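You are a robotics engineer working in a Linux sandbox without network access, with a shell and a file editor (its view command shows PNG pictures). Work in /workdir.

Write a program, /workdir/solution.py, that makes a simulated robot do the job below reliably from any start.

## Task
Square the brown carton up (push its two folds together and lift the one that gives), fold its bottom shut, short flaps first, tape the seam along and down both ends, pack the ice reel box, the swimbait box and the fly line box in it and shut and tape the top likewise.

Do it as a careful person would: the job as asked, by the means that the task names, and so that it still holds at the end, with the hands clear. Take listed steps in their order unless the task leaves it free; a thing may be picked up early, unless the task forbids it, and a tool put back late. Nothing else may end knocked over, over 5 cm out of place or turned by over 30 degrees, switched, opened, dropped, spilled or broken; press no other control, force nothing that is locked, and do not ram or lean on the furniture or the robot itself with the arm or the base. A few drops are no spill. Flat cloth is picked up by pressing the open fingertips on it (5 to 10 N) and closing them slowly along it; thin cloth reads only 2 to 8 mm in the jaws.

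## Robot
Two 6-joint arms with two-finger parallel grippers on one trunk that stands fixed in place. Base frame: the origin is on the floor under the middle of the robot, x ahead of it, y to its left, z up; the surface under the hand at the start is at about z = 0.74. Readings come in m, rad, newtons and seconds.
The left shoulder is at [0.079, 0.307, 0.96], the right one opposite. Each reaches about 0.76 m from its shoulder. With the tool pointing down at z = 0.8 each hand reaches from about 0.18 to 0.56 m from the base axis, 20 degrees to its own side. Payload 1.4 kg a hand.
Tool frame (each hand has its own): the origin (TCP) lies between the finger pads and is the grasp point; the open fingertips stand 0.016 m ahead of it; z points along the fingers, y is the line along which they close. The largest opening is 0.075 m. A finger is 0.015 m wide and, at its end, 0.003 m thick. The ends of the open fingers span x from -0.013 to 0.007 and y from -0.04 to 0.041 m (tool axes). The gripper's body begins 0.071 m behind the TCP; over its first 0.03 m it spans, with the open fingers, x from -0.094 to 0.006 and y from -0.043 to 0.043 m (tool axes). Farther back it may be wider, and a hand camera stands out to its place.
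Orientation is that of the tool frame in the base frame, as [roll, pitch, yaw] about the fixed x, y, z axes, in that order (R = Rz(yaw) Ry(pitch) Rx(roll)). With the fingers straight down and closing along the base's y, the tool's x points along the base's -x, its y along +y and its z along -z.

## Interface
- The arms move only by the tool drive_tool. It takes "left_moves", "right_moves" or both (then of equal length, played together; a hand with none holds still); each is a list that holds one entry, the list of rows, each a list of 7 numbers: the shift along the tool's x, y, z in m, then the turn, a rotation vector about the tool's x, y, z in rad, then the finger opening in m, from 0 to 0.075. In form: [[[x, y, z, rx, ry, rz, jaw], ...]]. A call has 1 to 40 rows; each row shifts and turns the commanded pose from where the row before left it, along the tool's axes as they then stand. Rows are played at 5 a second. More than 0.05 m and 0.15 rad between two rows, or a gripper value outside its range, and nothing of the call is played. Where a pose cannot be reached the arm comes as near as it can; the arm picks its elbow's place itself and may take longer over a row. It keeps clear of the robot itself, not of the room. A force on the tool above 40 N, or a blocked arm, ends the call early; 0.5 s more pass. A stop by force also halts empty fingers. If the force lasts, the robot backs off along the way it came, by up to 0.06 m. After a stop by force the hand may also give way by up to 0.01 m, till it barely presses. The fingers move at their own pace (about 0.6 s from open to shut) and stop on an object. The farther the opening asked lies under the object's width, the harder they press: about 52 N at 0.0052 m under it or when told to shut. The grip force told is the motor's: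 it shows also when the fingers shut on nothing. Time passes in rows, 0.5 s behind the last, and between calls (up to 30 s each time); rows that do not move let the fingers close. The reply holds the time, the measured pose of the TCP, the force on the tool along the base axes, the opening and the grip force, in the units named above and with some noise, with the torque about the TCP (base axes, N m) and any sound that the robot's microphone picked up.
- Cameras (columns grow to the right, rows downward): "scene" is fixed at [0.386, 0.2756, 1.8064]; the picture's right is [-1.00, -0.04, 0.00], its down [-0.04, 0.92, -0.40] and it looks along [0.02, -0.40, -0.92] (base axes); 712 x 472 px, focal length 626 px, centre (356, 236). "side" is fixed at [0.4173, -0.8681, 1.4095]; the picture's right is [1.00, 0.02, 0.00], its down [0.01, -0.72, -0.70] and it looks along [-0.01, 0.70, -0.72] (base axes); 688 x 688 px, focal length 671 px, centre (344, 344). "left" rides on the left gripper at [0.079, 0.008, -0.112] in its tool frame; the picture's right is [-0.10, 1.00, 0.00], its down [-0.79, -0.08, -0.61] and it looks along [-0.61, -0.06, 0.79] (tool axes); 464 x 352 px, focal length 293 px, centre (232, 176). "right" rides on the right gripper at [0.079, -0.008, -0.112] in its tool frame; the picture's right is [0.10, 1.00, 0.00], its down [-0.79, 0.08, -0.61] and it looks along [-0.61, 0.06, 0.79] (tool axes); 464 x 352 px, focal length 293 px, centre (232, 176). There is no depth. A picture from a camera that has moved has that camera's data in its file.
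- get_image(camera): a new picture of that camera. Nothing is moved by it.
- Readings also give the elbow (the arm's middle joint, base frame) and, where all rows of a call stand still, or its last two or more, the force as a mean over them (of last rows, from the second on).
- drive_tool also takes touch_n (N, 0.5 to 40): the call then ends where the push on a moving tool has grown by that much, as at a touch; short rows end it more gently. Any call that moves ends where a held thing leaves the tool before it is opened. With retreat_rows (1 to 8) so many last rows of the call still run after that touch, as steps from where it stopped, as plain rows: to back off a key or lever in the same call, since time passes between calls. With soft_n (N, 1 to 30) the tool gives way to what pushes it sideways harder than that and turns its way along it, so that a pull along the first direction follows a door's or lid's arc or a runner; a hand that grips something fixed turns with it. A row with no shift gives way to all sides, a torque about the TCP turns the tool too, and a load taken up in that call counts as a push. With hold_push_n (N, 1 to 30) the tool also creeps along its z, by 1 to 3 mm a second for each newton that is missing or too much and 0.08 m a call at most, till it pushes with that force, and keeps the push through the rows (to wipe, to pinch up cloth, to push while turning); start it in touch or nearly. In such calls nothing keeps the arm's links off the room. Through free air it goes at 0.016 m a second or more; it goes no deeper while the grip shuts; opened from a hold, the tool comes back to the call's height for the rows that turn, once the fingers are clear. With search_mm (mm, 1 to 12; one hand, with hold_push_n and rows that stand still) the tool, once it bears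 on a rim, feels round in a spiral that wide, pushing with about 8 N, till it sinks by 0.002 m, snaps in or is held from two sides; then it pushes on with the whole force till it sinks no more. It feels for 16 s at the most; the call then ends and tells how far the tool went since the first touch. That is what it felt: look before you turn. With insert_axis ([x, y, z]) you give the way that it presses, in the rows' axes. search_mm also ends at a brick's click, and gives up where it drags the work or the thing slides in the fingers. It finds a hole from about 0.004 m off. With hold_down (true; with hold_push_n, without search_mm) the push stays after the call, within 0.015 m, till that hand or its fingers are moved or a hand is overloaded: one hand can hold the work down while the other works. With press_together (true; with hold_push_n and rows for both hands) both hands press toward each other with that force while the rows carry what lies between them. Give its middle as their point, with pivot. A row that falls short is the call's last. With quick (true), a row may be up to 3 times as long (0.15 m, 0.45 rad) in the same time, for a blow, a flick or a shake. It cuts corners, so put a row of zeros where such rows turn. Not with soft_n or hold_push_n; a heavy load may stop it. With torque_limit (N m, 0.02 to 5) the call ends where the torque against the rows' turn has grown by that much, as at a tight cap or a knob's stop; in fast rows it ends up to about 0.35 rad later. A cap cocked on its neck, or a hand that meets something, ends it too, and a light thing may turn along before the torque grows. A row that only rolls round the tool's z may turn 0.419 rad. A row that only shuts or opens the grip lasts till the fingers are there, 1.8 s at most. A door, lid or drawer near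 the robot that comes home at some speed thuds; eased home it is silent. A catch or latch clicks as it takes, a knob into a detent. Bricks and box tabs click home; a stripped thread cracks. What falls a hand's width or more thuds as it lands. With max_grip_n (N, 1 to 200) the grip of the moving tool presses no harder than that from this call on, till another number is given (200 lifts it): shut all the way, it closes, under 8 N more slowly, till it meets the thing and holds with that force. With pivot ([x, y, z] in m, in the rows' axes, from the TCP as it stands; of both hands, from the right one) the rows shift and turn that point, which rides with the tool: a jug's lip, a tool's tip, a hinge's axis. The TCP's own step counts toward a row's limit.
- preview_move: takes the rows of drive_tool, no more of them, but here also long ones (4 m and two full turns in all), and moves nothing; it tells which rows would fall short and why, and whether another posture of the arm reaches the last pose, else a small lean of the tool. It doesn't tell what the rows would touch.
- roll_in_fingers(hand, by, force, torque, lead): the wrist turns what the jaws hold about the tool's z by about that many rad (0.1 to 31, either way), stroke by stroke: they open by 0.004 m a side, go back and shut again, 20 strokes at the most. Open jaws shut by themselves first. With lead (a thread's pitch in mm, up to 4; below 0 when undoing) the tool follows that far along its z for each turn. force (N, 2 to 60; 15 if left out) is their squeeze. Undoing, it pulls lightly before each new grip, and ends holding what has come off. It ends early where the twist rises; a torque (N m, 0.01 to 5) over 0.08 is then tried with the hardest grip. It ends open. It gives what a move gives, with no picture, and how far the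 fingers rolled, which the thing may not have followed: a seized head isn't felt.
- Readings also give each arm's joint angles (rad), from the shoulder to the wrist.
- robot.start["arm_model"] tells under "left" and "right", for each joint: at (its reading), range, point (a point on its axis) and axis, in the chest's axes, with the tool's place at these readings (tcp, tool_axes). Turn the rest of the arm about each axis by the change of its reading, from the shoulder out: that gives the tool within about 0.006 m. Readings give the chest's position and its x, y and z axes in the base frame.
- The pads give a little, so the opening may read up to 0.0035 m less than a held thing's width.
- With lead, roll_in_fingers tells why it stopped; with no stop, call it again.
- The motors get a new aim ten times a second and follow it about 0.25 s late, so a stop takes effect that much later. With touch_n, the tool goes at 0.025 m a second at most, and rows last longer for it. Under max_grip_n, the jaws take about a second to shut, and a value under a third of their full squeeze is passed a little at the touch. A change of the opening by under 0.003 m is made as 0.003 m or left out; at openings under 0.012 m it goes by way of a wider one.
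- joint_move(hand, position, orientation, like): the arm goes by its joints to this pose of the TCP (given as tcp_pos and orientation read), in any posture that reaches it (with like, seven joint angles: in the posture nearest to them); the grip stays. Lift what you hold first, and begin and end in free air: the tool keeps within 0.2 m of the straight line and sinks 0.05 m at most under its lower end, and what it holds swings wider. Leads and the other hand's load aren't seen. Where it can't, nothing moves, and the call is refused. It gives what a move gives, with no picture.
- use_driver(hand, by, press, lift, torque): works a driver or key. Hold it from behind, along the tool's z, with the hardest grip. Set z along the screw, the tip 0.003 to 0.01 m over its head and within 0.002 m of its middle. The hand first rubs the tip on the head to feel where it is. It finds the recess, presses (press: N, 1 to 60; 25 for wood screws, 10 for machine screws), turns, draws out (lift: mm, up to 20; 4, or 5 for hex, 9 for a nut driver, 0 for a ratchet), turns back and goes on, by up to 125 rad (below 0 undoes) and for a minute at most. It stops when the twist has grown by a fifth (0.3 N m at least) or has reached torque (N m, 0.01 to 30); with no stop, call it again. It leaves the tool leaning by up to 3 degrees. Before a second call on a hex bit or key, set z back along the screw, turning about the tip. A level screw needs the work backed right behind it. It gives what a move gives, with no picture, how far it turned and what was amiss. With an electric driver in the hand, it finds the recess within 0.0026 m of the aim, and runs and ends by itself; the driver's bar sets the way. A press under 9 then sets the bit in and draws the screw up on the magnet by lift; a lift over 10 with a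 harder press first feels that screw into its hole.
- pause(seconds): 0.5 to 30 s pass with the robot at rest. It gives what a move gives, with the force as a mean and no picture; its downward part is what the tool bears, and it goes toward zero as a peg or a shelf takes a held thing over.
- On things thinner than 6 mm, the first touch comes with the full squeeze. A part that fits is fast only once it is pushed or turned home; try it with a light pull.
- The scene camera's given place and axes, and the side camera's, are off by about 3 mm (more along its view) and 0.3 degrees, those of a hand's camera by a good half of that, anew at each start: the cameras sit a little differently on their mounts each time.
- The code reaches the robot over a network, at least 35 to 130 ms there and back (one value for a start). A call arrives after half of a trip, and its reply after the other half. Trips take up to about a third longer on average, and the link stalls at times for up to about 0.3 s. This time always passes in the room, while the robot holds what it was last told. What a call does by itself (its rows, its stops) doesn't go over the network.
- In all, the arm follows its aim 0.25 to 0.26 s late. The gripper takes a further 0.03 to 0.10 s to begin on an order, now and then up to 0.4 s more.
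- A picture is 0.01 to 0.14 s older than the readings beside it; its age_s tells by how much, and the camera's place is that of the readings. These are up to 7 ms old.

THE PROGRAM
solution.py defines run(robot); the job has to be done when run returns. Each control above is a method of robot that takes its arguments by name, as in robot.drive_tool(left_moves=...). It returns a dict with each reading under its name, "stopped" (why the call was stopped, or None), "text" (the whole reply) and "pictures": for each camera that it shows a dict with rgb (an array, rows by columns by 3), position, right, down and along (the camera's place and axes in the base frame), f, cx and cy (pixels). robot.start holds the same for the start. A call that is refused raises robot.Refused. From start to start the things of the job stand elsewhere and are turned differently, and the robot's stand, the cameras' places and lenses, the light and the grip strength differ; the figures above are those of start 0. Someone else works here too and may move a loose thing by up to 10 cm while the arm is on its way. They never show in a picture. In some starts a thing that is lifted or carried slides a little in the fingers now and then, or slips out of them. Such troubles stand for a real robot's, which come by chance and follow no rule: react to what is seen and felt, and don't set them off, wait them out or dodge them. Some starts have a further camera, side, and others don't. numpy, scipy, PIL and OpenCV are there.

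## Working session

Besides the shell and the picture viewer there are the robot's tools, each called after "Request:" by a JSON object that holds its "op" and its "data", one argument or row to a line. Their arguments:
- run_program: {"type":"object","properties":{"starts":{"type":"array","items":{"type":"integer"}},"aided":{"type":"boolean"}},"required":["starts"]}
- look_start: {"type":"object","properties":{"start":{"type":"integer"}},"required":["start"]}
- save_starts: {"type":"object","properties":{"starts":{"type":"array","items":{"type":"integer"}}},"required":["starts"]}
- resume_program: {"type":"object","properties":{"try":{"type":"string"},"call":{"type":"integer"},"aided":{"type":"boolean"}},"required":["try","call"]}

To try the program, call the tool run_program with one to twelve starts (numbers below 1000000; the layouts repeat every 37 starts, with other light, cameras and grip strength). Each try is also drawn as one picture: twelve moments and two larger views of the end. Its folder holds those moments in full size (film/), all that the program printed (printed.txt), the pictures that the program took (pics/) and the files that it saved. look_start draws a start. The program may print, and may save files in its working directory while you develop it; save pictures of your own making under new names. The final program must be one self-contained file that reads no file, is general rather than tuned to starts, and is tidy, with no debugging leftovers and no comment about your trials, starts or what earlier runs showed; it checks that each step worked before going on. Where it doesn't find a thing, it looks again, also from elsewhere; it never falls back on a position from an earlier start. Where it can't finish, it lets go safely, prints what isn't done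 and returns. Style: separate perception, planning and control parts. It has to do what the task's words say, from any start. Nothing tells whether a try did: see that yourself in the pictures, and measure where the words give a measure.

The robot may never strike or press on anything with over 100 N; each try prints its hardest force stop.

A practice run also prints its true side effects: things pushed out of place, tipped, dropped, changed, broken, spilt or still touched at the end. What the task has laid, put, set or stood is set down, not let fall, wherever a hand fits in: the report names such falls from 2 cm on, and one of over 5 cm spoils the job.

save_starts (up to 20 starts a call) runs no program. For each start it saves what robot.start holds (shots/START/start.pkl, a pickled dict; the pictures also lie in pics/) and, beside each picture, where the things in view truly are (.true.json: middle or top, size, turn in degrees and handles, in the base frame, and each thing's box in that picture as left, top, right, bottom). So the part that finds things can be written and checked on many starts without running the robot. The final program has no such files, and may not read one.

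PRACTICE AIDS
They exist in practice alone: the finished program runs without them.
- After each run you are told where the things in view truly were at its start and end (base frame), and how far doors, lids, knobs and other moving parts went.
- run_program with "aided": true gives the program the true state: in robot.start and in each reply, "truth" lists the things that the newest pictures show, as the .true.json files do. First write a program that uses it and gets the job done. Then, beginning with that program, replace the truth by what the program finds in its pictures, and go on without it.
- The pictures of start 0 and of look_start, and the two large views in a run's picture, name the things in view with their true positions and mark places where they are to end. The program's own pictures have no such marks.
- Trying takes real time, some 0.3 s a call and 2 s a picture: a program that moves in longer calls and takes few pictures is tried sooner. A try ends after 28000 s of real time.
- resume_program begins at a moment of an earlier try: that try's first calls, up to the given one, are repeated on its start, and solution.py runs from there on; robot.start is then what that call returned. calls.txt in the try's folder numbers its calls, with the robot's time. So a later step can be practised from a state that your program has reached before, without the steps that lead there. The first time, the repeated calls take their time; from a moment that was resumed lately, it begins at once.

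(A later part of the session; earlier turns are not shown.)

```bash
cd /workdir && cat src/40_scene.py src/44_plan_flaps.py src/49_plan_places.py
```

```text
# ----------------------------------------------------------------------------------------------
# Planning: the scene, and the rating of moves. A worth is the least margin of any joint, in rad,
# or the least clearance, with a centimetre counted as a quarter of a radian
# ----------------------------------------------------------------------------------------------

AMPLE, PER_METRE, LEAST = 0.4, 25, 0.04


class Mishap(Exception):
    """A step has gone wrong; it may be tried again."""


class Moved(Mishap):
    """A thing has turned out to be elsewhere."""


class NoWay(Mishap):
    """The arms cannot do a step with the things where they are."""


class Stuck(Exception):
    """A step cannot be done."""


class Scene:
    """What is known of the table and of the things on it."""

    def __init__(self):
        self.things, self.table = {}, None

    @property
    def carton(self):
        return self.things[CARTON]

    def put(self, thing):
        self.things[thing.name] = thing

    def having(self, *things):
        """A copy of the scene in which these things are otherwise."""
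        twin = copy.copy(self)
        twin.things = {**self.things, **{thing.name: thing for thing in things}}
        return twin

    def without(self, *names):
        twin = copy.copy(self)
        twin.things = {name: thing for name, thing in self.things.items() if name not in names}
        return twin

    def blocks(self, *but):
        """The things as obstacles, a carton as its hull."""
        groups = [[thing.hull()] if name == CARTON else thing.blocks(0.008 * (name == LEAFLET))
                  for name, thing in self.things.items() if name not in but]
        return sum(groups, [])

    def hiding(self, name):
        """What may hide a thing from a camera."""
        return TRUNK + PLINTHS + [block for other, thing in self.things.items() if other != name
                                  for block in thing.blocks()]

    def inland(self, points):
        """How far points lie within the table's edges."""
        return -(points[..., :2] @ self.table[:, :2].T + self.table[:, 2]).max(axis=-1)


def attitudes(tilts, step=20):
    """Tool orientations with the fingers leaning by these angles from straight down, every way round."""
    tilt, azimuth, roll = grid(np.array(tilts) * DEG, *[np.arange(0, 360, step) * DEG] * 2)
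    along, level = swung(-Z, swung(X, Y, azimuth), tilt), swung(Y, -X, azimuth)
    return tool_axes(along, swung(level, cross(along, level), roll))[(tilt > 0) | (azimuth == 0)]


def worth(hand, tools, opening, blocks, load=None, slack=0.0, score=None):
    """The worth of each candidate; tools are stacked by moment, then by candidate. Slack adds to the clearance."""
    tools = np.asarray(tools)
    reach = reach_margin(hand, tools).min(axis=0)
    score = np.minimum(reach - 0.6 * np.maximum(reach - AMPLE / 2, 0), AMPLE if score is None else score)
    for moment in tools:
        keep = np.flatnonzero(score > 0)
        for part in np.array_split(keep, len(keep) // 500 + 1) if len(keep) else ():
            balls = arm_balls(hand, moment[part], opening, load)
            room = np.minimum(clearance(balls, blocks) + slack, own_room(balls) / 2)
            score[part] = np.minimum(score[part], PER_METRE * room)
    return score


def best(score, what):
    index = np.unravel_index(np.argmax(score), np.shape(score))
    if np.asarray(score)[index] < LEAST:
        raise NoWay("the arms find no way to " + what)
    return index if len(index) > 1 else index[0]


def some(places, what):
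    if not len(places):
        raise NoWay("there is no place " + what)
    return places


def best_plan(planner, choices, worth_of):
    """The best plan that a planner makes for any of these choices."""
    plans, failure = [], None
    for choice in choices:
        try:
            plans.append(planner(choice))
        except Mishap as mishap:
            failure = mishap
    if not plans:
        raise failure
    return max(plans, key=worth_of)


def planned_worth(planner, *arguments):
    """The worth of what a planner makes of its task; zero where it finds no way."""
    try:
        return planner(*arguments)[0]
    except Mishap:
        return 0


def apart(first, second):
    """The worth of the gap between the two arms."""
    return 5 * (spacing(first[..., 1::2, :], second[..., 1::2, :]) - 0.025)


def best_pair(tools, scores, openings, what, count=40):
    """For each hand the index of its candidate, so that both are good and the arms stay apart."""
    picks, balls = {}, {}
    for hand in HANDS:
        order = np.argsort(-scores[hand])[:max(np.sum(scores[hand] > scores[hand].max() / 2), 1)]
        picks[hand] = order[np.unique(np.int32(np.linspace(0, 1, count) ** 2 * (len(order) - 1)))]
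        balls[hand] = arm_balls(hand, np.asarray(tools[hand])[:, picks[hand]], openings[hand])
    gaps = np.min([apart(left[:, None], right) for left, right in zip(*balls.values())], axis=0)
    left, right = (scores[hand][picks[hand]] for hand in HANDS)
    score = np.minimum(np.minimum.outer(left, right), gaps) + 0.02 * np.add.outer(left, right)
    return {hand: picks[hand][index] for hand, index in zip(HANDS, best(score, what))}, score.max()


class Stroke:
    """Tool poses in turn, each with the force that a point of the tool is to push with there."""

    def __init__(self, hand, tools, forces=(0, 0, 0), points=TIP, worth=0.0):
        self.hand, self.tools, self.worth = hand, np.asarray(tools), worth
        self.forces, self.points = (np.broadcast_to(values, (len(tools), 3)) for values in (forces, points))

    def moved(self, shift):
        return Stroke(self.hand, shift @ self.tools, self.forces @ shift[:3, :3].T, self.points, self.worth)

    def aims(self):
        return [pressing(self.hand, *moment) for moment in zip(self.tools, self.forces, self.points)]


# ----------------------------------------------------------------------------------------------
# Planning: folding flaps. The carton is light and slides, so flaps are pressed from above or pinched
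# ----------------------------------------------------------------------------------------------

TIP_HEEL, TIP_TOE, SLANT = vec(-0.013, 0, 0.016), vec(0.007, 0, 0.016), vec(-0.034, 0, -0.015)
PINCH_OPENING, STRADDLE = 0.03, 0.06
CREASE_MOMENT, SQUEEZE = 1.9, 5
BENDS, SPRINGS_TO, FOLDED, TUCK = vec(100, 100, 83, 83) * DEG, 0.58, 48 * DEG, 52 * DEG


def both_fingers(opening):
    finger = FINGER_BALLS + (0, opening / 2, 0, 0)
    return np.vstack([finger, finger * (1, -1, 1, 1)])


def pinches(carton, flaps=range(4)):
    """Tool poses in the carton's frame that pinch an upper flap, poses clear of it to come from, and their worth."""
    turn, camera, along, depth, rising = grid(np.arange(-70, 71, 10) * DEG, vec(-1, 1), np.linspace(-1, 1, 7),
                                              vec(0, 0.012), vec(0, 1))
    axes = tool_axes(swung(-X, Y, turn), camera[:, None] * swung(Y, X, turn))
    fingers = both_fingers(PINCH_OPENING)
    alone, grips, hovers, scores = at(carton, pose()), [], [], []
    for index in flaps:
        board = carton.solids[3 * index + 1]
        spots = depth[:, None] * X + along[:, None] * (board.half[1] - 0.022) * Y
        back = unit(1.5 * rising[:, None] * X - axes[:, :, 2])
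        ways = board.frame @ placed(TIP, axes, spots + np.arange(0, 0.101, 0.01)[:, None, None] * back)
        clear = clearance(moved_balls(ways, fingers), [alone.hull()]) > 0.012
        room = np.minimum(clearance(moved_balls(ways[:6], fingers), alone.without_flap(index)).min(axis=0),
                          clearance(moved_balls(ways[0], PALM_BALLS), alone.blocks()))
        grips.append(ways[0])
        hovers.append(ways[clear.argmax(axis=0), np.arange(len(axes))])
        scores.append(clear[-1] * np.minimum(PER_METRE * room + 0.05, AMPLE) - 0.03 * np.abs(along) - 2 * depth)
    grips, hovers, scores = map(np.concatenate, (grips, hovers, scores))
    return grips[scores > 0.1], hovers[scores > 0.1], scores[scores > 0.1]


def pinch_worths(scene, hand, grips, hovers, score):
    """The worth of coming to each of these grips."""
    halfway = shifted(grips, (hovers - grips)[:, :3, 3] / 2)
    return worth(hand, [grips, halfway, hovers], PINCH_OPENING, scene.blocks(CARTON) + [TABLE_BLOCK], score=score)


def flatness(angle):
    """From 0 for an upright flap to 1 for one that is flat enough to be pressed from above."""
    return np.clip(angle / (50 * DEG), 0, 1)


def on_flap(side, angle, axes, along, hooked):
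    """The pose that sets the shut fingertips on a flap's face or, hooked, their slanted back on its free edge."""
    out, face = swung(Z, -side, angle), swung(side, Z, angle)
    nearer = -np.sign(axes[..., 1] @ (face + Z))[..., None] * Y
    point = np.where(hooked[..., None], SLANT + 0.010 * nearer + 0.4 * flatness(angle) * (TIP_HEEL - SLANT), TIP)
    spot = crease(side) + np.where(hooked, FLAP, FLAP - 0.024)[..., None] * out + along[..., None] * cross(Z, side)
    sunk = np.max([dot(point - corner - 0.003 * nearer, face @ axes) for corner in (TIP_HEEL, TIP_TOE)], axis=0)
    return placed(point, axes, spot + (BOARD / 2 + np.maximum(sunk, 0))[..., None] * face)


class Clasp:
    """A hand's way to a hold on the carton, its opening on that way, and to what it then shuts, how hard."""

    def __init__(self, hand, tools, astride=False):
        self.hand, self.tools = hand, np.asarray(tools)
        self.opening, self.shut, self.force = (STRADDLE, 0.026, 15) if astride else (PINCH_OPENING, 0, 200)


def plan_straddle(scene, index):
    """A way down astride an end wall, with one finger outside it and the other on its folded flap."""
    carton, side = scene.carton, SIDES[index]
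    seat, across = carton.seat(index), cross(Z, side)
    tilt, camera, along = grid(np.arange(-45, 46, 3) * DEG, vec(-1, 1), np.arange(-0.03, 0.031, 0.01))
    axes = tool_axes(swung(-Z, across, tilt), camera[:, None] * across)
    spots = crease(side) - 0.015 * side + along[:, None] * across
    over, high, low = (seat @ placed(TIP, axes, spots + height * Z) for height in (0.095, 0.05, -0.037))
    beside = [block for k in LONGS for block in carton.blocks()[3 * k:3 * k + 2]] + scene.blocks(CARTON)
    ways, scores = [], []
    for hand in HANDS:
        outward = cross(unit((seat[:3, 3] - ARM_BASE[hand]) * (1, 1, 0)), Z)
        ways.append(np.array([placed(TIP, rot(18 * DEG * outward) @ over[:, :3, :3], apply(over, TIP)), high, low]))
        scores.append(worth(hand, ways[-1], STRADDLE, beside) - np.abs(along))
    hand, k = best(np.array(scores), "crease a short flap")
    return Clasp(HANDS[hand], ways[hand][:, k], astride=True)


def plan_tuck(scene):
    """Clasps on the first short flap and on a long one, and both hands' ways from there.

    A leaning carton folds flat under a push from its ends. So the hands set the walls square and bend the short
    flap in between the long ones, where it keeps the walls so. The last poses are clear of the carton.
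    """
    carton = scene.carton
    square = carton.changed(lean=-0.15 * carton.lean)
    bends = np.maximum(vec(0, 0.25, 0.5, 0.75, 1, 0.8, SPRINGS_TO) * TUCK, carton.upper[0])
    stages = [carton, carton.changed(lean=0.4 * carton.lean)] + [square.folded([0], bend) for bend in bends]

    def candidates(hand, index):
        grips, hovers, fits = pinches(carton, [index])
        rides = [stage.blocks()[3 * index + 1].frame @ inverse(carton.solids[3 * index + 1].frame) for stage in stages]
        score = pinch_worths(scene, hand, rides[0] @ grips, rides[0] @ hovers, fits)
        for ride, stage in zip(rides[2::2], stages[2::2]):
            score = worth(hand, [ride @ grips], 0.012, scene.blocks(CARTON) + stage.without_flap(index), slack=0.002, score=score)
        tools = np.array([rides[0] @ hovers] + [ride @ grips for ride in rides] + [rides[-1] @ hovers])
        return tools, worth(hand, tools[-1:], PINCH_OPENING, scene.blocks(CARTON) + stages[-1].blocks(), slack=0.004, score=score)

    def tuck(choice):
        hand, long_flap = choice
        tools, scores = {}, {}
        for each, index in ((hand, 0), (OTHER[hand], long_flap)):
            tools[each], scores[each] = candidates(each, index)
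        picks, score = best_pair({each: ways[::2] for each, ways in tools.items()}, scores,
                                 dict.fromkeys(HANDS, PINCH_OPENING), "set the walls square")
        ways = {each: tools[each][:, picks[each]] for each in tools}
        return score, [Clasp(each, way[:2]) for each, way in ways.items()], {each: way[2:] for each, way in ways.items()}

    return best_plan(tuck, itertools.product(HANDS, LONGS), lambda plan: plan[0])[1:]


def backings(scene, index, hand):
    """Candidate ways that set the shut fingertips on the middle of a wall, just under its flap; and their worth."""
    carton, side, axes = scene.carton, SIDES[index], attitudes(range(20, 91, 10), 20)
    axes = axes[-axes[:, :, 2] @ side > 0.35]
    tools = shifted(on_flap(side, 0, axes, np.zeros(len(axes)), np.zeros(len(axes), bool)), -0.068 * Z)
    ways = carton.seat(index) @ np.array([shifted(tools, 0.03 * side), tools])
    body = clearance(arm_balls(hand, ways[1], 0)[:, FINGERS.stop:], [carton.hull()])
    return ways, worth(hand, ways, 0, scene.blocks(CARTON) + [TABLE_BLOCK], score=PER_METRE * body)


def folding_forces(outward, length, angles, tools, hooked):
    """The forces that bend a crease of this length, square to the finger's slant or to the flap, whichever touch."""
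    slant = tools[:, :3, :3] @ (SLANT - TIP_HEEL)
    slope = np.arctan2(slant[:, 2], -slant @ outward) if hooked else SHUT
    on_edge = np.clip((SHUT - angles - slope) / (15 * DEG) + 0.5, 0, 1) * hooked
    lean = np.minimum(slope, SHUT - angles)
    lever = (FLAP - 0.024 * (1 - on_edge)) * np.sin(lean + angles)
    return -(CREASE_MOMENT * length * (1 + 0.25 * angles) / lever)[:, None] * swung(Z, outward, lean)


class Fold:
    """One hand pushes a flap over while the other backs the wall opposite. Both come from and leave to free poses."""

    def __init__(self, strokes, comes, leaves):
        self.strokes, self.comes, self.leaves = strokes, comes, leaves


def fold_with(scene, index, hand):
    carton, side, holder = scene.carton, SIDES[index], OTHER[hand]
    seat, axes = carton.seat(index), attitudes(range(10, 81, 10), 20)
    back = axes @ (SLANT - TIP_HEEL)
    hooks, pushes = (back[:, 2] > 0.014) & (-back @ side > 0.02), (-axes[:, :, 2] @ side > 0.3) & (index in SHORTS)
    pick, along, rise = grid(np.flatnonzero(hooks | pushes), vec(-0.14, 0, 0.14) * span(side), vec(0, 30) * DEG)

    def way(angles, k=slice(None)):
        turns = [rot(rise[k][..., None] * np.clip(angle / DEG - 40, 0, 50) / 50 * cross(side, Z)) for angle in angles]
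        return seat @ np.array([on_flap(side, angle, turn @ axes[pick[k]], along[k], ~pushes[pick[k]])
                                for angle, turn in zip(angles, turns)])

    def clear_of(angle, k=slice(None)):
        outward = 0.03 * seat[:3, :3] @ side + 0.06 * np.sin(angle) * Z
        return shifted(way([angle], k)[0], np.where(pushes[pick[k], None], outward, 0.04 * Z))

    first, last = carton.upper[index], BENDS[index]
    angles = np.linspace(first, last, 5)
    folding = np.concatenate([[clear_of(first), clear_of(SPRINGS_TO * last)], way(angles)])
    others = [block for block in carton.without_flap(index) if block.frame[2, 3] > seat[2, 3] - 0.01]
    score = worth(hand, folding, 0, scene.blocks(CARTON) + others, slack=0.002)
    for tool, angle in zip(folding[2:], angles):
        body = arm_balls(hand, tool[score > 0], 0)[:, PALM.start:]
        score[score > 0] = np.minimum(score[score > 0], PER_METRE * clearance(body, moved(seat, [flap(side, angle)])))
    backing, hold = backings(scene, index ^ 1, holder)
    picks, score = best_pair({hand: folding, holder: backing[[0, 0] + [1] * len(angles)]},
                             {hand: score - np.abs(along) / 2 - rise / 50, holder: hold},
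                             dict.fromkeys(HANDS, 0), "fold a flap", count=70)
    angles = np.append(first, np.linspace(first, last, 13))
    tools = way(angles, picks[hand])
    forces = folding_forces(seat[:3, :3] @ side, span(side), angles, tools, not pushes[pick[picks[hand]]])
    forces[0] = 0
    (comes, leaves), (hover, back) = folding[:2, picks[hand]], backing[:, picks[holder]]
    return Fold([Stroke(hand, tools, forces, worth=score),
                 Stroke(holder, [back] * len(angles), -forces * (1, 1, 0))],
                {hand: comes, holder: hover}, {hand: leaves, holder: hover})


def plan_fold(scene, index):
    return best_plan(functools.partial(fold_with, scene, index), HANDS, lambda fold: fold.strokes[0].worth)


# ----------------------------------------------------------------------------------------------
# Planning: the places on the table at which both arms can do each part of the work
# ----------------------------------------------------------------------------------------------

SQUARING_PLACE = upright(vec(0.41, -0.06, TABLE), -105 * DEG)
LYING_PLACE = upright(vec(0.4, -0.1, TABLE), -118 * DEG)
TAPING_PLACE = upright(vec(0.425, -0.19, TABLE), -45 * DEG)
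ROLLING_PLACES = upright(vec((0.35, -0.04, TABLE), (0.335, -0.03, TABLE), (0.43, 0.02, TABLE)), vec(-80, -82, -90) * DEG)
PACKING_PLACE = upright(vec(0.335, 0.075, TABLE), -44 * DEG)


def around(place, shift, turn):
    """Places near one, the nearest first."""
    steps = np.linspace(-1, 1, 9)
    x, y, yaw = grid(shift * steps, shift * steps, turn * steps[::2])
    order = np.argsort(np.hypot(x, y) + 0.15 * np.abs(yaw), kind="stable")
    return shifted(place @ upright(vec(0, 0, 0), yaw), np.column_stack([x, y, 0 * x]))[order]


def free_places(scene, carton, places, attitude=np.eye(3), room=0.025, overhang=0.015):
    """The carton's poses at those places where it has the table under it and keeps clear of other things."""
    frames = carton.resting(places @ pose(axes=attitude))
    rim = apply(frames, at(carton, pose()).hull().rim(0, 0.03))
    free = clearance(with_radii(rim, np.zeros(rim.shape[1])), scene.blocks(CARTON) + TRUNK) > room
    support = scene.inland(rim).min(axis=1) + overhang
    return some(frames[free & (support > min(0, support[free].max(initial=-0.03) - 0.01))], "for the carton")


def either_way(frames):
    """Each pose and its half turn about the vertical."""
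    return np.array([frame @ upright(vec(0, 0, 0), turn) for frame in frames for turn in (0, np.pi)])


def taping_places(scene):
    """The nearer to the robot the carton has to stand, the more it is turned for the right arm's sake."""
    places = around(TAPING_PLACE, 0.06, 10 * DEG)
    nearer = np.maximum(TAPING_PLACE[0, 3] - places[:, 0, 3], 0)
    return free_places(scene.without(*ITEMS), Carton(0), places @ upright(vec(0, 0, 0), -4 * nearer))


def packing_places(scene):
    return free_places(scene, Carton(0, lower=[SHUT] * 4), around(PACKING_PLACE, 0.08, 20 * DEG), room=0.012,
                       overhang=0.045)


def plan_stand_up(scene):
    """The pinch that stands a lying carton on its far end, at the taping place if it can."""
    places = taping_places(scene)
    goals = either_way(np.concatenate([places[:1], places[3:20:8], places[40::40]]))
    return plan_pinch(scene, [scene.carton.resting(goal) for goal in goals], swinging_ways)


def lying_places(scene):
    """Poses for a lying carton at which the right hand can well take it by a flap, the best first."""
    grips, hovers, fits = pinches(scene.carton)
    frames = free_places(scene, scene.carton, around(LYING_PLACE, 0.06, 8 * DEG), rot(SHUT * X), 0.008, overhang=0.06)
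    frames = frames[::len(frames) // 60 + 1]
    worths = [pinch_worths(scene, "right", frame @ grips, frame @ hovers, fits).max() for frame in frames]
    return frames[np.argsort(0.5 * gap(frames, scene.carton.frame)[0] - np.minimum(worths, 0.28))]


def rolling_places(scene, rolled=0):
    """Poses for a carton that is rolled toward the robot, a quarter turn at a time, till its open end is up."""
    carton = scene.carton
    quarter = int(carton.frame[2, 2] > -0.7) + rolled
    return free_places(scene, carton, around(ROLLING_PLACES[quarter], 0.04, 10 * DEG),
                       rot((2 + quarter) * SHUT * X), room=0.012)


def squaring_worths(scene, places):
    """How good these places are for squaring the carton: in reach, on the table and clear of the other things."""
    room, support = flat_room(scene, places)
    return np.min([Squaring(places, FLAT).worth(scene.blocks(CARTON)), 20 * room, 10 * support + 0.1], axis=0)


def stand_up_worth(scene, place):
    return planned_worth(plan_stand_up, scene.having(Carton(0, frame=lying(place, SHUT))))


def plan_squaring_place(scene):
    """Where to square the carton, so that it is also handy for standing it up; and the worth of that place."""
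    places = around(SQUARING_PLACE, 0.06, 8 * DEG)
    score = squaring_worths(scene, places)
    distance, angle = gap(places, SQUARING_PLACE)
    plans = []
    for index in np.argsort(distance + 0.15 * angle - np.minimum(score, 0.22))[:12]:
        plans.append((places[index], min(score[index], stand_up_worth(scene, places[index]) + 0.02)))
        if plans[-1][1] > 0.2:
            break
    return max(plans, key=lambda plan: plan[1])
```

```bash
cd /workdir && cat src/60_rig.py src/62_lookout.py
```

```text
# ----------------------------------------------------------------------------------------------
# Control: the arms
# ----------------------------------------------------------------------------------------------

ROW_TIME, MOST_ROWS = 0.2, 40


def thinned(start, path, shift, turn):
    """Few of a way's poses, with about this shift or turn between them."""
    poses = np.array([start, *path])
    distance, angle = gap(poses[:-1], poses[1:])
    cost = np.append(0, np.cumsum(np.maximum(np.maximum(distance / shift, angle / turn), 1e-6)))
    places = np.interp(np.linspace(0, cost[-1], int(np.ceil(1.05 * cost[-1])) + 1)[1:], cost, np.arange(len(poses)))
    return [between(poses[k], poses[k + 1], place - k)
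            for place, k in zip(places, np.minimum(places.astype(int), len(poses) - 2))]


class Rig:
    """The robot, driven by the true poses of its hands."""

    def __init__(self, robot, scene):
        self.robot, self.scene, self.reading = robot, scene, robot.start
        self.calibration = Calibration(robot.start)
        self.sent = {hand: read_pose(robot.start, hand) for hand in HANDS}
        self.openings = dict.fromkeys(HANDS, OPEN)
        self.held, self.fallen, self.heard = {}, set(), []
        eyes = [picture["position"] for camera, picture in robot.start["pictures"].items() if camera not in HANDS]
        self.rests = {hand: plan_rest(hand, eyes) for hand in HANDS}

    def at(self, hand):
        return self.calibration.true(hand, read_pose(self.reading, hand))

    def gap(self, hand):
        return self.reading[hand + "_finger_gap"]

    def force(self, hand):
        return np.array(self.reading[hand + "_contact_force"])

    def load(self, hand):
        if hand in self.held:
            name, grip = self.held[hand]
            return self.scene.things[name].load(grip)

    def balls(self, hand):
        return arm_balls(hand, self.at(hand), self.gap(hand), self.load(hand))

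    def view(self, camera, picture=None):
        picture = picture or self.robot.get_image(camera=camera)["pictures"][camera]
        return View(camera, picture, self.calibration, [arm_balls(h, self.at(h), self.gap(h)) for h in HANDS])

    def bearing(self, hand, tools):
        """The poses to aim at, so that a heavy load does not pull the hand down from these."""
        name, grip = self.held.get(hand, (None, None))
        return pressing(hand, tools, GUN_WEIGHT * Z, apply(inverse(grip), GUN_WEIGHT_POINT)) if name == GUN else tools

    def follow(self, paths, speed=0.1, spin=0.6, still=0, **options):
        """Move hands together through equally many poses each. Gives whether a wanted touch has ended the move."""
        aims = {hand: np.concatenate([[self.sent[hand]], self.calibration.read(hand, self.bearing(hand, np.array(path)))])
                for hand, path in paths.items()}
        distance, angle = np.max([gap(path[:-1], path[1:]) for path in aims.values()], axis=0)
        counts = np.ceil(np.maximum(distance / speed, angle / spin) / ROW_TIME - 0.02).astype(int)
        steps = [(k, (n + 1) / count) for k, count in enumerate(counts) for n in range(count)]
        steps += [(len(counts) - 1, 1)] * max(still, not steps)
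        for first in range(0, len(steps), MOST_ROWS):
            moves = {}
            for hand, path in aims.items():
                rows = []
                for k, share in steps[first:first + MOST_ROWS]:
                    aim = between(path[k], path[k + 1], share)
                    step, self.sent[hand] = inverse(self.sent[hand]) @ aim, aim
                    rows.append([float(value) for value in (*step[:3, 3], *rotvec_of(step), self.openings[hand])])
                moves[hand + "_moves"] = [rows]
            trouble = self.call(self.robot.drive_tool, **moves, **options)
            if trouble:
                self.sent.update({hand: read_pose(self.reading, hand) for hand in paths})
                if "touch_n" in options and "as was asked" in trouble:
                    return True
                raise Mishap(trouble)
        return False

    def call(self, control, **arguments):
        """Gives what has cut the call short, if anything."""
        try:
            self.reading = control(**arguments)
        except self.robot.Refused as refusal:
            return "refused: " + str(refusal)
        lines, trouble = self.reading["text"].split("\n"), self.reading["stopped"]
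        self.heard += [sound for line in lines if line.startswith("heard") for sound in re.findall(r"\w+", line)]
        if trouble:
            self.sent = {hand: read_pose(self.reading, hand) for hand in HANDS}
        for hand, (name, grip) in list(self.held.items()):
            thing, frame = self.scene.things[name], self.at(hand) @ inverse(grip)
            if self.gap(hand) < 0.012 or f"({hand} hand): the held thing left" in str(trouble):
                self.fallen.add(self.release(hand))
                frame, trouble = thing.resting(frame), f"the {name} has slipped out of the fingers"
            self.scene.put(at(thing, frame))
        return trouble or next((line for line in lines if "out of reach" in line), None)

    def hold(self, hand, name, grip, tool):
        """Note that a hand has taken a thing with its tool at a pose, and give the pose at which the thing lay."""
        self.held[hand] = name, grip
        self.fallen.discard(name)
        return tool @ inverse(grip)

    def release(self, hand):
        """Note that a hand carries its load no longer, and give the load's name."""
        return self.held.pop(hand)[0]

    def play(self, *strokes, **manner):
        return self.follow({stroke.hand: stroke.aims() for stroke in strokes}, **manner)

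    def pause(self, seconds):
        if trouble := self.call(self.robot.pause, seconds=seconds):
            raise Mishap(trouble)

    def set_fingers(self, hand, opening, force=200, rows=4):
        self.openings[hand] = opening
        trouble = self.call(self.robot.drive_tool, max_grip_n=force,
                            **{hand + "_moves": [[[0.0] * 6 + [float(opening)]] * rows]})
        if trouble and "left the tool" not in trouble:
            raise Mishap(trouble)

    def rooms(self, hand, opening):
        """The clearances of an arm from each thing, the table and the robot, as a function of its tool's poses."""
        load, other = self.load(hand), self.balls(OTHER[hand])
        scene = self.scene.without(*[name for name, _ in self.held.values()])
        groups = [scene.blocks(*set(scene.things) - {name}) for name in scene.things] + [[TABLE_BLOCK]]
        groups += [scene.carton.blocks()] if CARTON in scene.things else []

        def rooms(tools):
            balls = arm_balls(hand, tools, opening, load)
            return np.stack([*(clearance(balls, group) for group in groups), own_room(balls), spacing(balls, other) - 0.03], -1)

        return rooms

    def travel(self, hand, goal, opening=None):
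        """Take a hand through free air to a pose; the other arm makes way if it has to."""
        opening = self.openings[hand] if opening is None else opening
        self.make_way(hand, [goal])
        rooms = self.rooms(hand, self.gap(hand) if hand in self.held else max(opening, self.gap(hand)))
        path = free_path(hand, self.at(hand), goal, rooms)
        if path is None:
            raise Mishap(f"the {hand} arm finds no free way")
        self.openings[hand] = opening
        speed, spin = (0.16, 0.55) if hand in self.held else (0.24, 0.72)
        self.follow({hand: thinned(self.at(hand), path, speed * ROW_TIME, spin * ROW_TIME)}, speed, spin, still=1)
        distance, angle = gap(self.sent[hand], read_pose(self.reading, hand))
        if hand not in self.held and (distance > 0.004 or angle > 2 * DEG):
            self.sent[hand] = read_pose(self.reading, hand)
            self.follow({hand: [goal]}, still=1)

    def make_way(self, hand, tools):
        """Draw the other arm back if it is idle and near any of these poses."""
        other = OTHER[hand]
        near = spacing(arm_balls(hand, np.array(tools), OPEN, self.load(hand)), self.balls(other)).min() < 0.06
        if near and other not in self.held and not self.resting(other):
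            self.rest(other)

    def resting(self, hand):
        return gap(self.at(hand), self.rests[hand])[0] < 0.03

    def rest(self, *hands):
        for hand in hands:
            if not self.resting(hand):
                self.travel(hand, self.rests[hand])

    def withdraw(self):
        """Stop pressing with both hands at once, and back each out of whatever it has stopped in."""
        self.follow({hand: [self.at(hand)] for hand in HANDS}, 0.06)
        scene = self.scene.without(*[name for name, _ in self.held.values()])
        for hand in HANDS:
            if hand not in self.held and self.reading[hand + "_gripper_force"] > 2 and self.gap(hand) > BOARD / 3:
                self.set_fingers(hand, min(self.gap(hand) + 0.025, OPEN))
        for hand in sorted(HANDS, key=lambda hand: hand not in self.held):
            if self.rooms(hand, self.gap(hand))(self.at(hand)).min() < 0.02:
                way = plan_withdrawal(scene, hand, self.at(hand), self.gap(hand), self.balls(OTHER[hand]), self.load(hand))
                self.follow({hand: [way]}, 0.06)


# ----------------------------------------------------------------------------------------------
# Control: taking pictures and keeping the scene up to date
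# ----------------------------------------------------------------------------------------------

SEARCH_SPOTS = (("right", 0.43, -0.5), ("left", 0.45, 0.2), ("left", 0.62, 0.1), ("right", 0.45, -0.2),
                ("left", 0.3, 0.1), ("right", 0.3, -0.45), ("left", 0.45, 0.38), ("right", 0.55, -0.62),
                ("right", 0.65, -0.2))
SURE, FAIR, FEW_POINTS, BARE = 0.7, 0.35, 25, 0.05


class Lookout:
    def __init__(self, rig):
        self.rig, self.scene = rig, rig.scene
        self.fixed = [camera for camera in rig.calibration.cameras if camera not in HANDS]

    def views(self, *hands):
        """New pictures from the fixed cameras and from these hands where they are."""
        return [self.rig.view(camera) for camera in self.fixed + list(hands)]

    def look(self, hand, points, **wishes):
        """Take a hand's camera to where it sees the points."""
        rig = self.rig
        rig.travel(hand, plan_look(self.scene, hand, rig.calibration.mounts[hand], rig.at(hand), rig.balls(OTHER[hand]),
                                   points, **wishes))
        return rig.view(hand)

    def look_over(self, hand, x, y):
        return self.look(hand, np.column_stack(grid(x + vec(-0.12, 0, 0.12), y + vec(-0.13, 0, 0.13), [TABLE])),
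                         distance=0.4)

    def survey(self):
        """Calibrate hands and cameras on the flat carton, and find everything."""
        rig, scene = self.rig, self.scene
        scene.put(at(Thing(LEAFLET, {}, [Block(pose((0.8, -0.1, 0.88)), (0.56, 1.0, 0.3))]), pose()))
        views = [rig.view(camera, picture) for camera, picture in rig.reading["pictures"].items()]
        rig.rest(*HANDS)
        views += self.views()
        flat = Carton(frame=lying(upright(TABLE * Z, -SHUT), FLAT))
        for spots in np.array_split(np.arange(len(SEARCH_SPOTS)), 4):
            views += [self.look_over(*SEARCH_SPOTS[k]) for k in spots[:2]]
            rough = [view for view in views if view.camera not in HANDS]
            fits = [refined(rough, guess, TRUNK) for guess in guesses(views, flat, [flat.frame[:3, :3]])]
            scene.put(best_fit(fits).thing)
            for hand in HANDS:
                rig.rest(OTHER[hand])
                earlier = []
                for _ in range(5):
                    views.append(self.look(hand, scene.carton.hull().rim(0, 0.13), unlike=earlier, distance=0.36))
                    earlier.append(rig.at(hand))
            rig.rest(*HANDS)
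            if rig.calibration.fit(views, scene.carton, TRUNK + PLINTHS).share > FAIR:
                break
        else:
            raise Stuck(f"the {CARTON} is nowhere to be seen")
        scene.put(right_way_round(views, scene.carton))
        scene.table = find_table(views)
        del scene.things[LEAFLET]
        for thing in [leaflet(), tape_gun(), *map(item, ITEMS)]:
            scene.put(self.search([thing], [np.eye(3)], views))

    def search(self, shapes, attitudes, views):
        """Find a thing anywhere; where these views don't show it, look from elsewhere."""
        name = shapes[0].name
        for hand, x, y in [(None, 0, 0), ("neither", 0, 0), *SEARCH_SPOTS]:
            if hand == "neither":
                self.rig.rest(*HANDS)
                views = [view for view in views if view.camera in HANDS] + self.views()
            elif hand in self.rig.held:
                continue
            elif hand:
                views = views + [self.look_over(hand, x, y)]
            fit = best_fit(find(views, shape, attitudes, self.scene.hiding(name)) for shape in shapes)
            if fit.hits >= FEW_POINTS and fit.share >= FAIR * (0.6 if name == LEAFLET else 1):
                return fit.thing
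        raise Stuck(f"the {name} is nowhere to be seen")

    def glance(self, name, views, *other_shapes):
        """Correct a thing's pose by these views. Gives False if they show that it is gone."""
        shapes, hiding = [self.scene.things[name], *other_shapes], self.scene.hiding(name)
        fit = best_fit(refined(views, shape, hiding) for shape in shapes)
        if fit.shown < FEW_POINTS:
            return True
        if fit.share < SURE:
            fit = best_fit([fit] + [find(views, shape, [shape.frame[:3, :3]], hiding) for shape in shapes])
        if fit.share >= FAIR:
            self.scene.put(nearest_twin(fit.thing, shapes[0].frame))
        return fit.share >= FAIR

    def locate(self, name, views, *other_shapes):
        """Correct a thing's pose by these views, or find it anew if it is not there."""
        if not self.glance(name, views, *other_shapes):
            self.find_anew(name, views, *other_shapes)
        return self.scene.things[name]

    def find_anew(self, name, views, *other_shapes):
        thing = self.scene.things[name]
        self.scene.put(nearest_twin(self.search([thing, *other_shapes], resting_attitudes(thing), views), thing.frame))

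    def inspect(self, name, hands=None, *other_shapes):
        """Locate a thing with a hand's camera brought to look at it."""
        shapes = (self.scene.things[name], *other_shapes) if other_shapes else ()
        self.glance(name, self.views(), *other_shapes)
        thing = self.scene.things[name]
        points = apply(thing.frame, thing.corners())
        hands = hands or [max(set(HANDS) - set(self.rig.held), key=lambda hand: SIDE[hand] * points[:, 1].mean())]
        return self.locate(name, [self.look(hand, points) for hand in hands] + self.views(), *shapes)

    def inspect_load(self, hand, from_aside=False):
        """Find out how a thing sits in a hand's fingers; from aside, the other hand's camera sees how it is tilted."""
        rig, (name, _), other = self.rig, self.rig.held[hand], OTHER[hand]
        thing, tool, aside = self.scene.things[name], rig.at(hand), []
        if from_aside:
            aside = [self.look(other, apply(thing.frame, thing.solids[0].corners()), distance=0.28,
                               facing=tool[:3, 1] * np.sign(tool[:3, 1] @ (ARM_BASE[other] - tool[:3, 3])))]
            aside[0].doubt = 0.02
        fit = refined(aside + self.views(hand), thing, self.scene.hiding(name), NARROWING, tool)
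        if fit.share < (FAIR + SURE) / 2:
            raise Mishap(f"the {name} has shifted in the fingers")
        self.scene.put(fit.thing)
        rig.held[hand] = name, inverse(fit.thing.frame) @ tool
        return rig.held[hand][1]

    def inspect_flaps(self, hand, flaps=(), angle=0):
        """Locate the standing carton and read its upper flaps, of which this hand may have folded some to an angle."""
        scene, before = self.scene, self.scene.carton.upper
        self.glance(CARTON, self.views(hand), scene.carton.folded(flaps, angle))
        scene.put(scene.carton.changed(upper=before))
        frame = scene.carton.rightward().frame
        points = apply(frame, np.column_stack(grid((-0.11, 0, 0.11), (-0.07, 0.07), [LID])))
        views = [self.look(eye, points, facing=unit(Z - 0.7 * SIDE[eye] * frame[:3, 0]), distance=0.27)
                 for eye in (hand, OTHER[hand]) if eye not in self.rig.held] + self.views()
        carton = self.locate(CARTON, views, scene.carton.folded(flaps, angle))
        open_to_view = SHORTS + LONGS if carton.upper[list(LONGS)].max() < 20 * DEG else LONGS
        self.read_flaps(views, flaps, [index for index in open_to_view if index not in flaps])

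    def read_flaps(self, views, flaps, untouched=()):
        """Read the angles of some upper flaps, and check those of untouched ones. Gives the least of the former."""
        carton, hiding = self.scene.carton, self.scene.hiding(CARTON)
        for index in (*flaps, *untouched):
            carton = with_flap_read(views, carton, index, hiding, 7.0 if index in untouched else 2.0)
        self.scene.put(refined(views, carton, hiding, NARROWING[2:]).thing)
        return self.scene.carton.upper[list(flaps)].min(initial=np.pi)

    def relocate_carton(self, views, closely):
        """Find the carton after a move that was cut short; one that lies may have opened or fallen flat."""
        carton = self.scene.carton
        others = []
        if not carton.stands() and max(*carton.upper, *carton.lower) < 20 * DEG:
            others = [Carton(opened - SHUT, frame=lying(carton.place(), opened)) for opened in (FLAT, 45 * DEG, 85 * DEG)]
        carton = self.locate(CARTON, views, *others)
        if closely and carton.stands():
            self.inspect_flaps("right")
        elif closely:
            self.inspect(CARTON)

    def sees_inside(self, hand, name):
        """Whether a box shows within the open carton, from where the hand is or else from right above."""
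        carton, (colour, _) = self.scene.carton, ITEMS[name]
        if not carton.stands() or carton.lower.min() < 80 * DEG:
            return False
        points = apply(carton.frame, np.column_stack(grid(np.arange(-9, 10) / 100, np.arange(-6, 7) / 100, [0])))

        def shows(view):
            view.chroma -= TINT_IN_CARTON
            return np.sum(view.clear_to(points, carton.blocks()) & (sample(view.like(colour), view.project(points)) > 0.5)) > 8

        return shows(self.rig.view(hand)) or any(
            shows(self.look(hand, points[::7], facing=unit(Z + 0.3 * carton.frame[:3, :3] @ side))) for side in SIDES)

    def inspect_tape(self):
        """Whether the long flaps stay shut, and tape lies along the seam and down both ends."""
        carton, views = self.scene.carton, []
        for hand, end in (("right", X), ("left", -X)):
            points = apply(carton.frame, [ON_END * end + LID * Z, ON_END * end - 0.01 * Z, LID * Z])
            views.append(self.look(hand, points, facing=carton.frame[:3, :3] @ unit(end + 0.6 * Z), distance=0.26))
        views += self.views()
        self.locate(CARTON, views)
        if self.read_flaps(views, LONGS) < 66 * DEG:
            return False
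        self.scene.put(self.scene.carton.folded(range(4), SHUT))
        return not np.any(tape_contrasts(views, self.scene.carton) < BARE)
```

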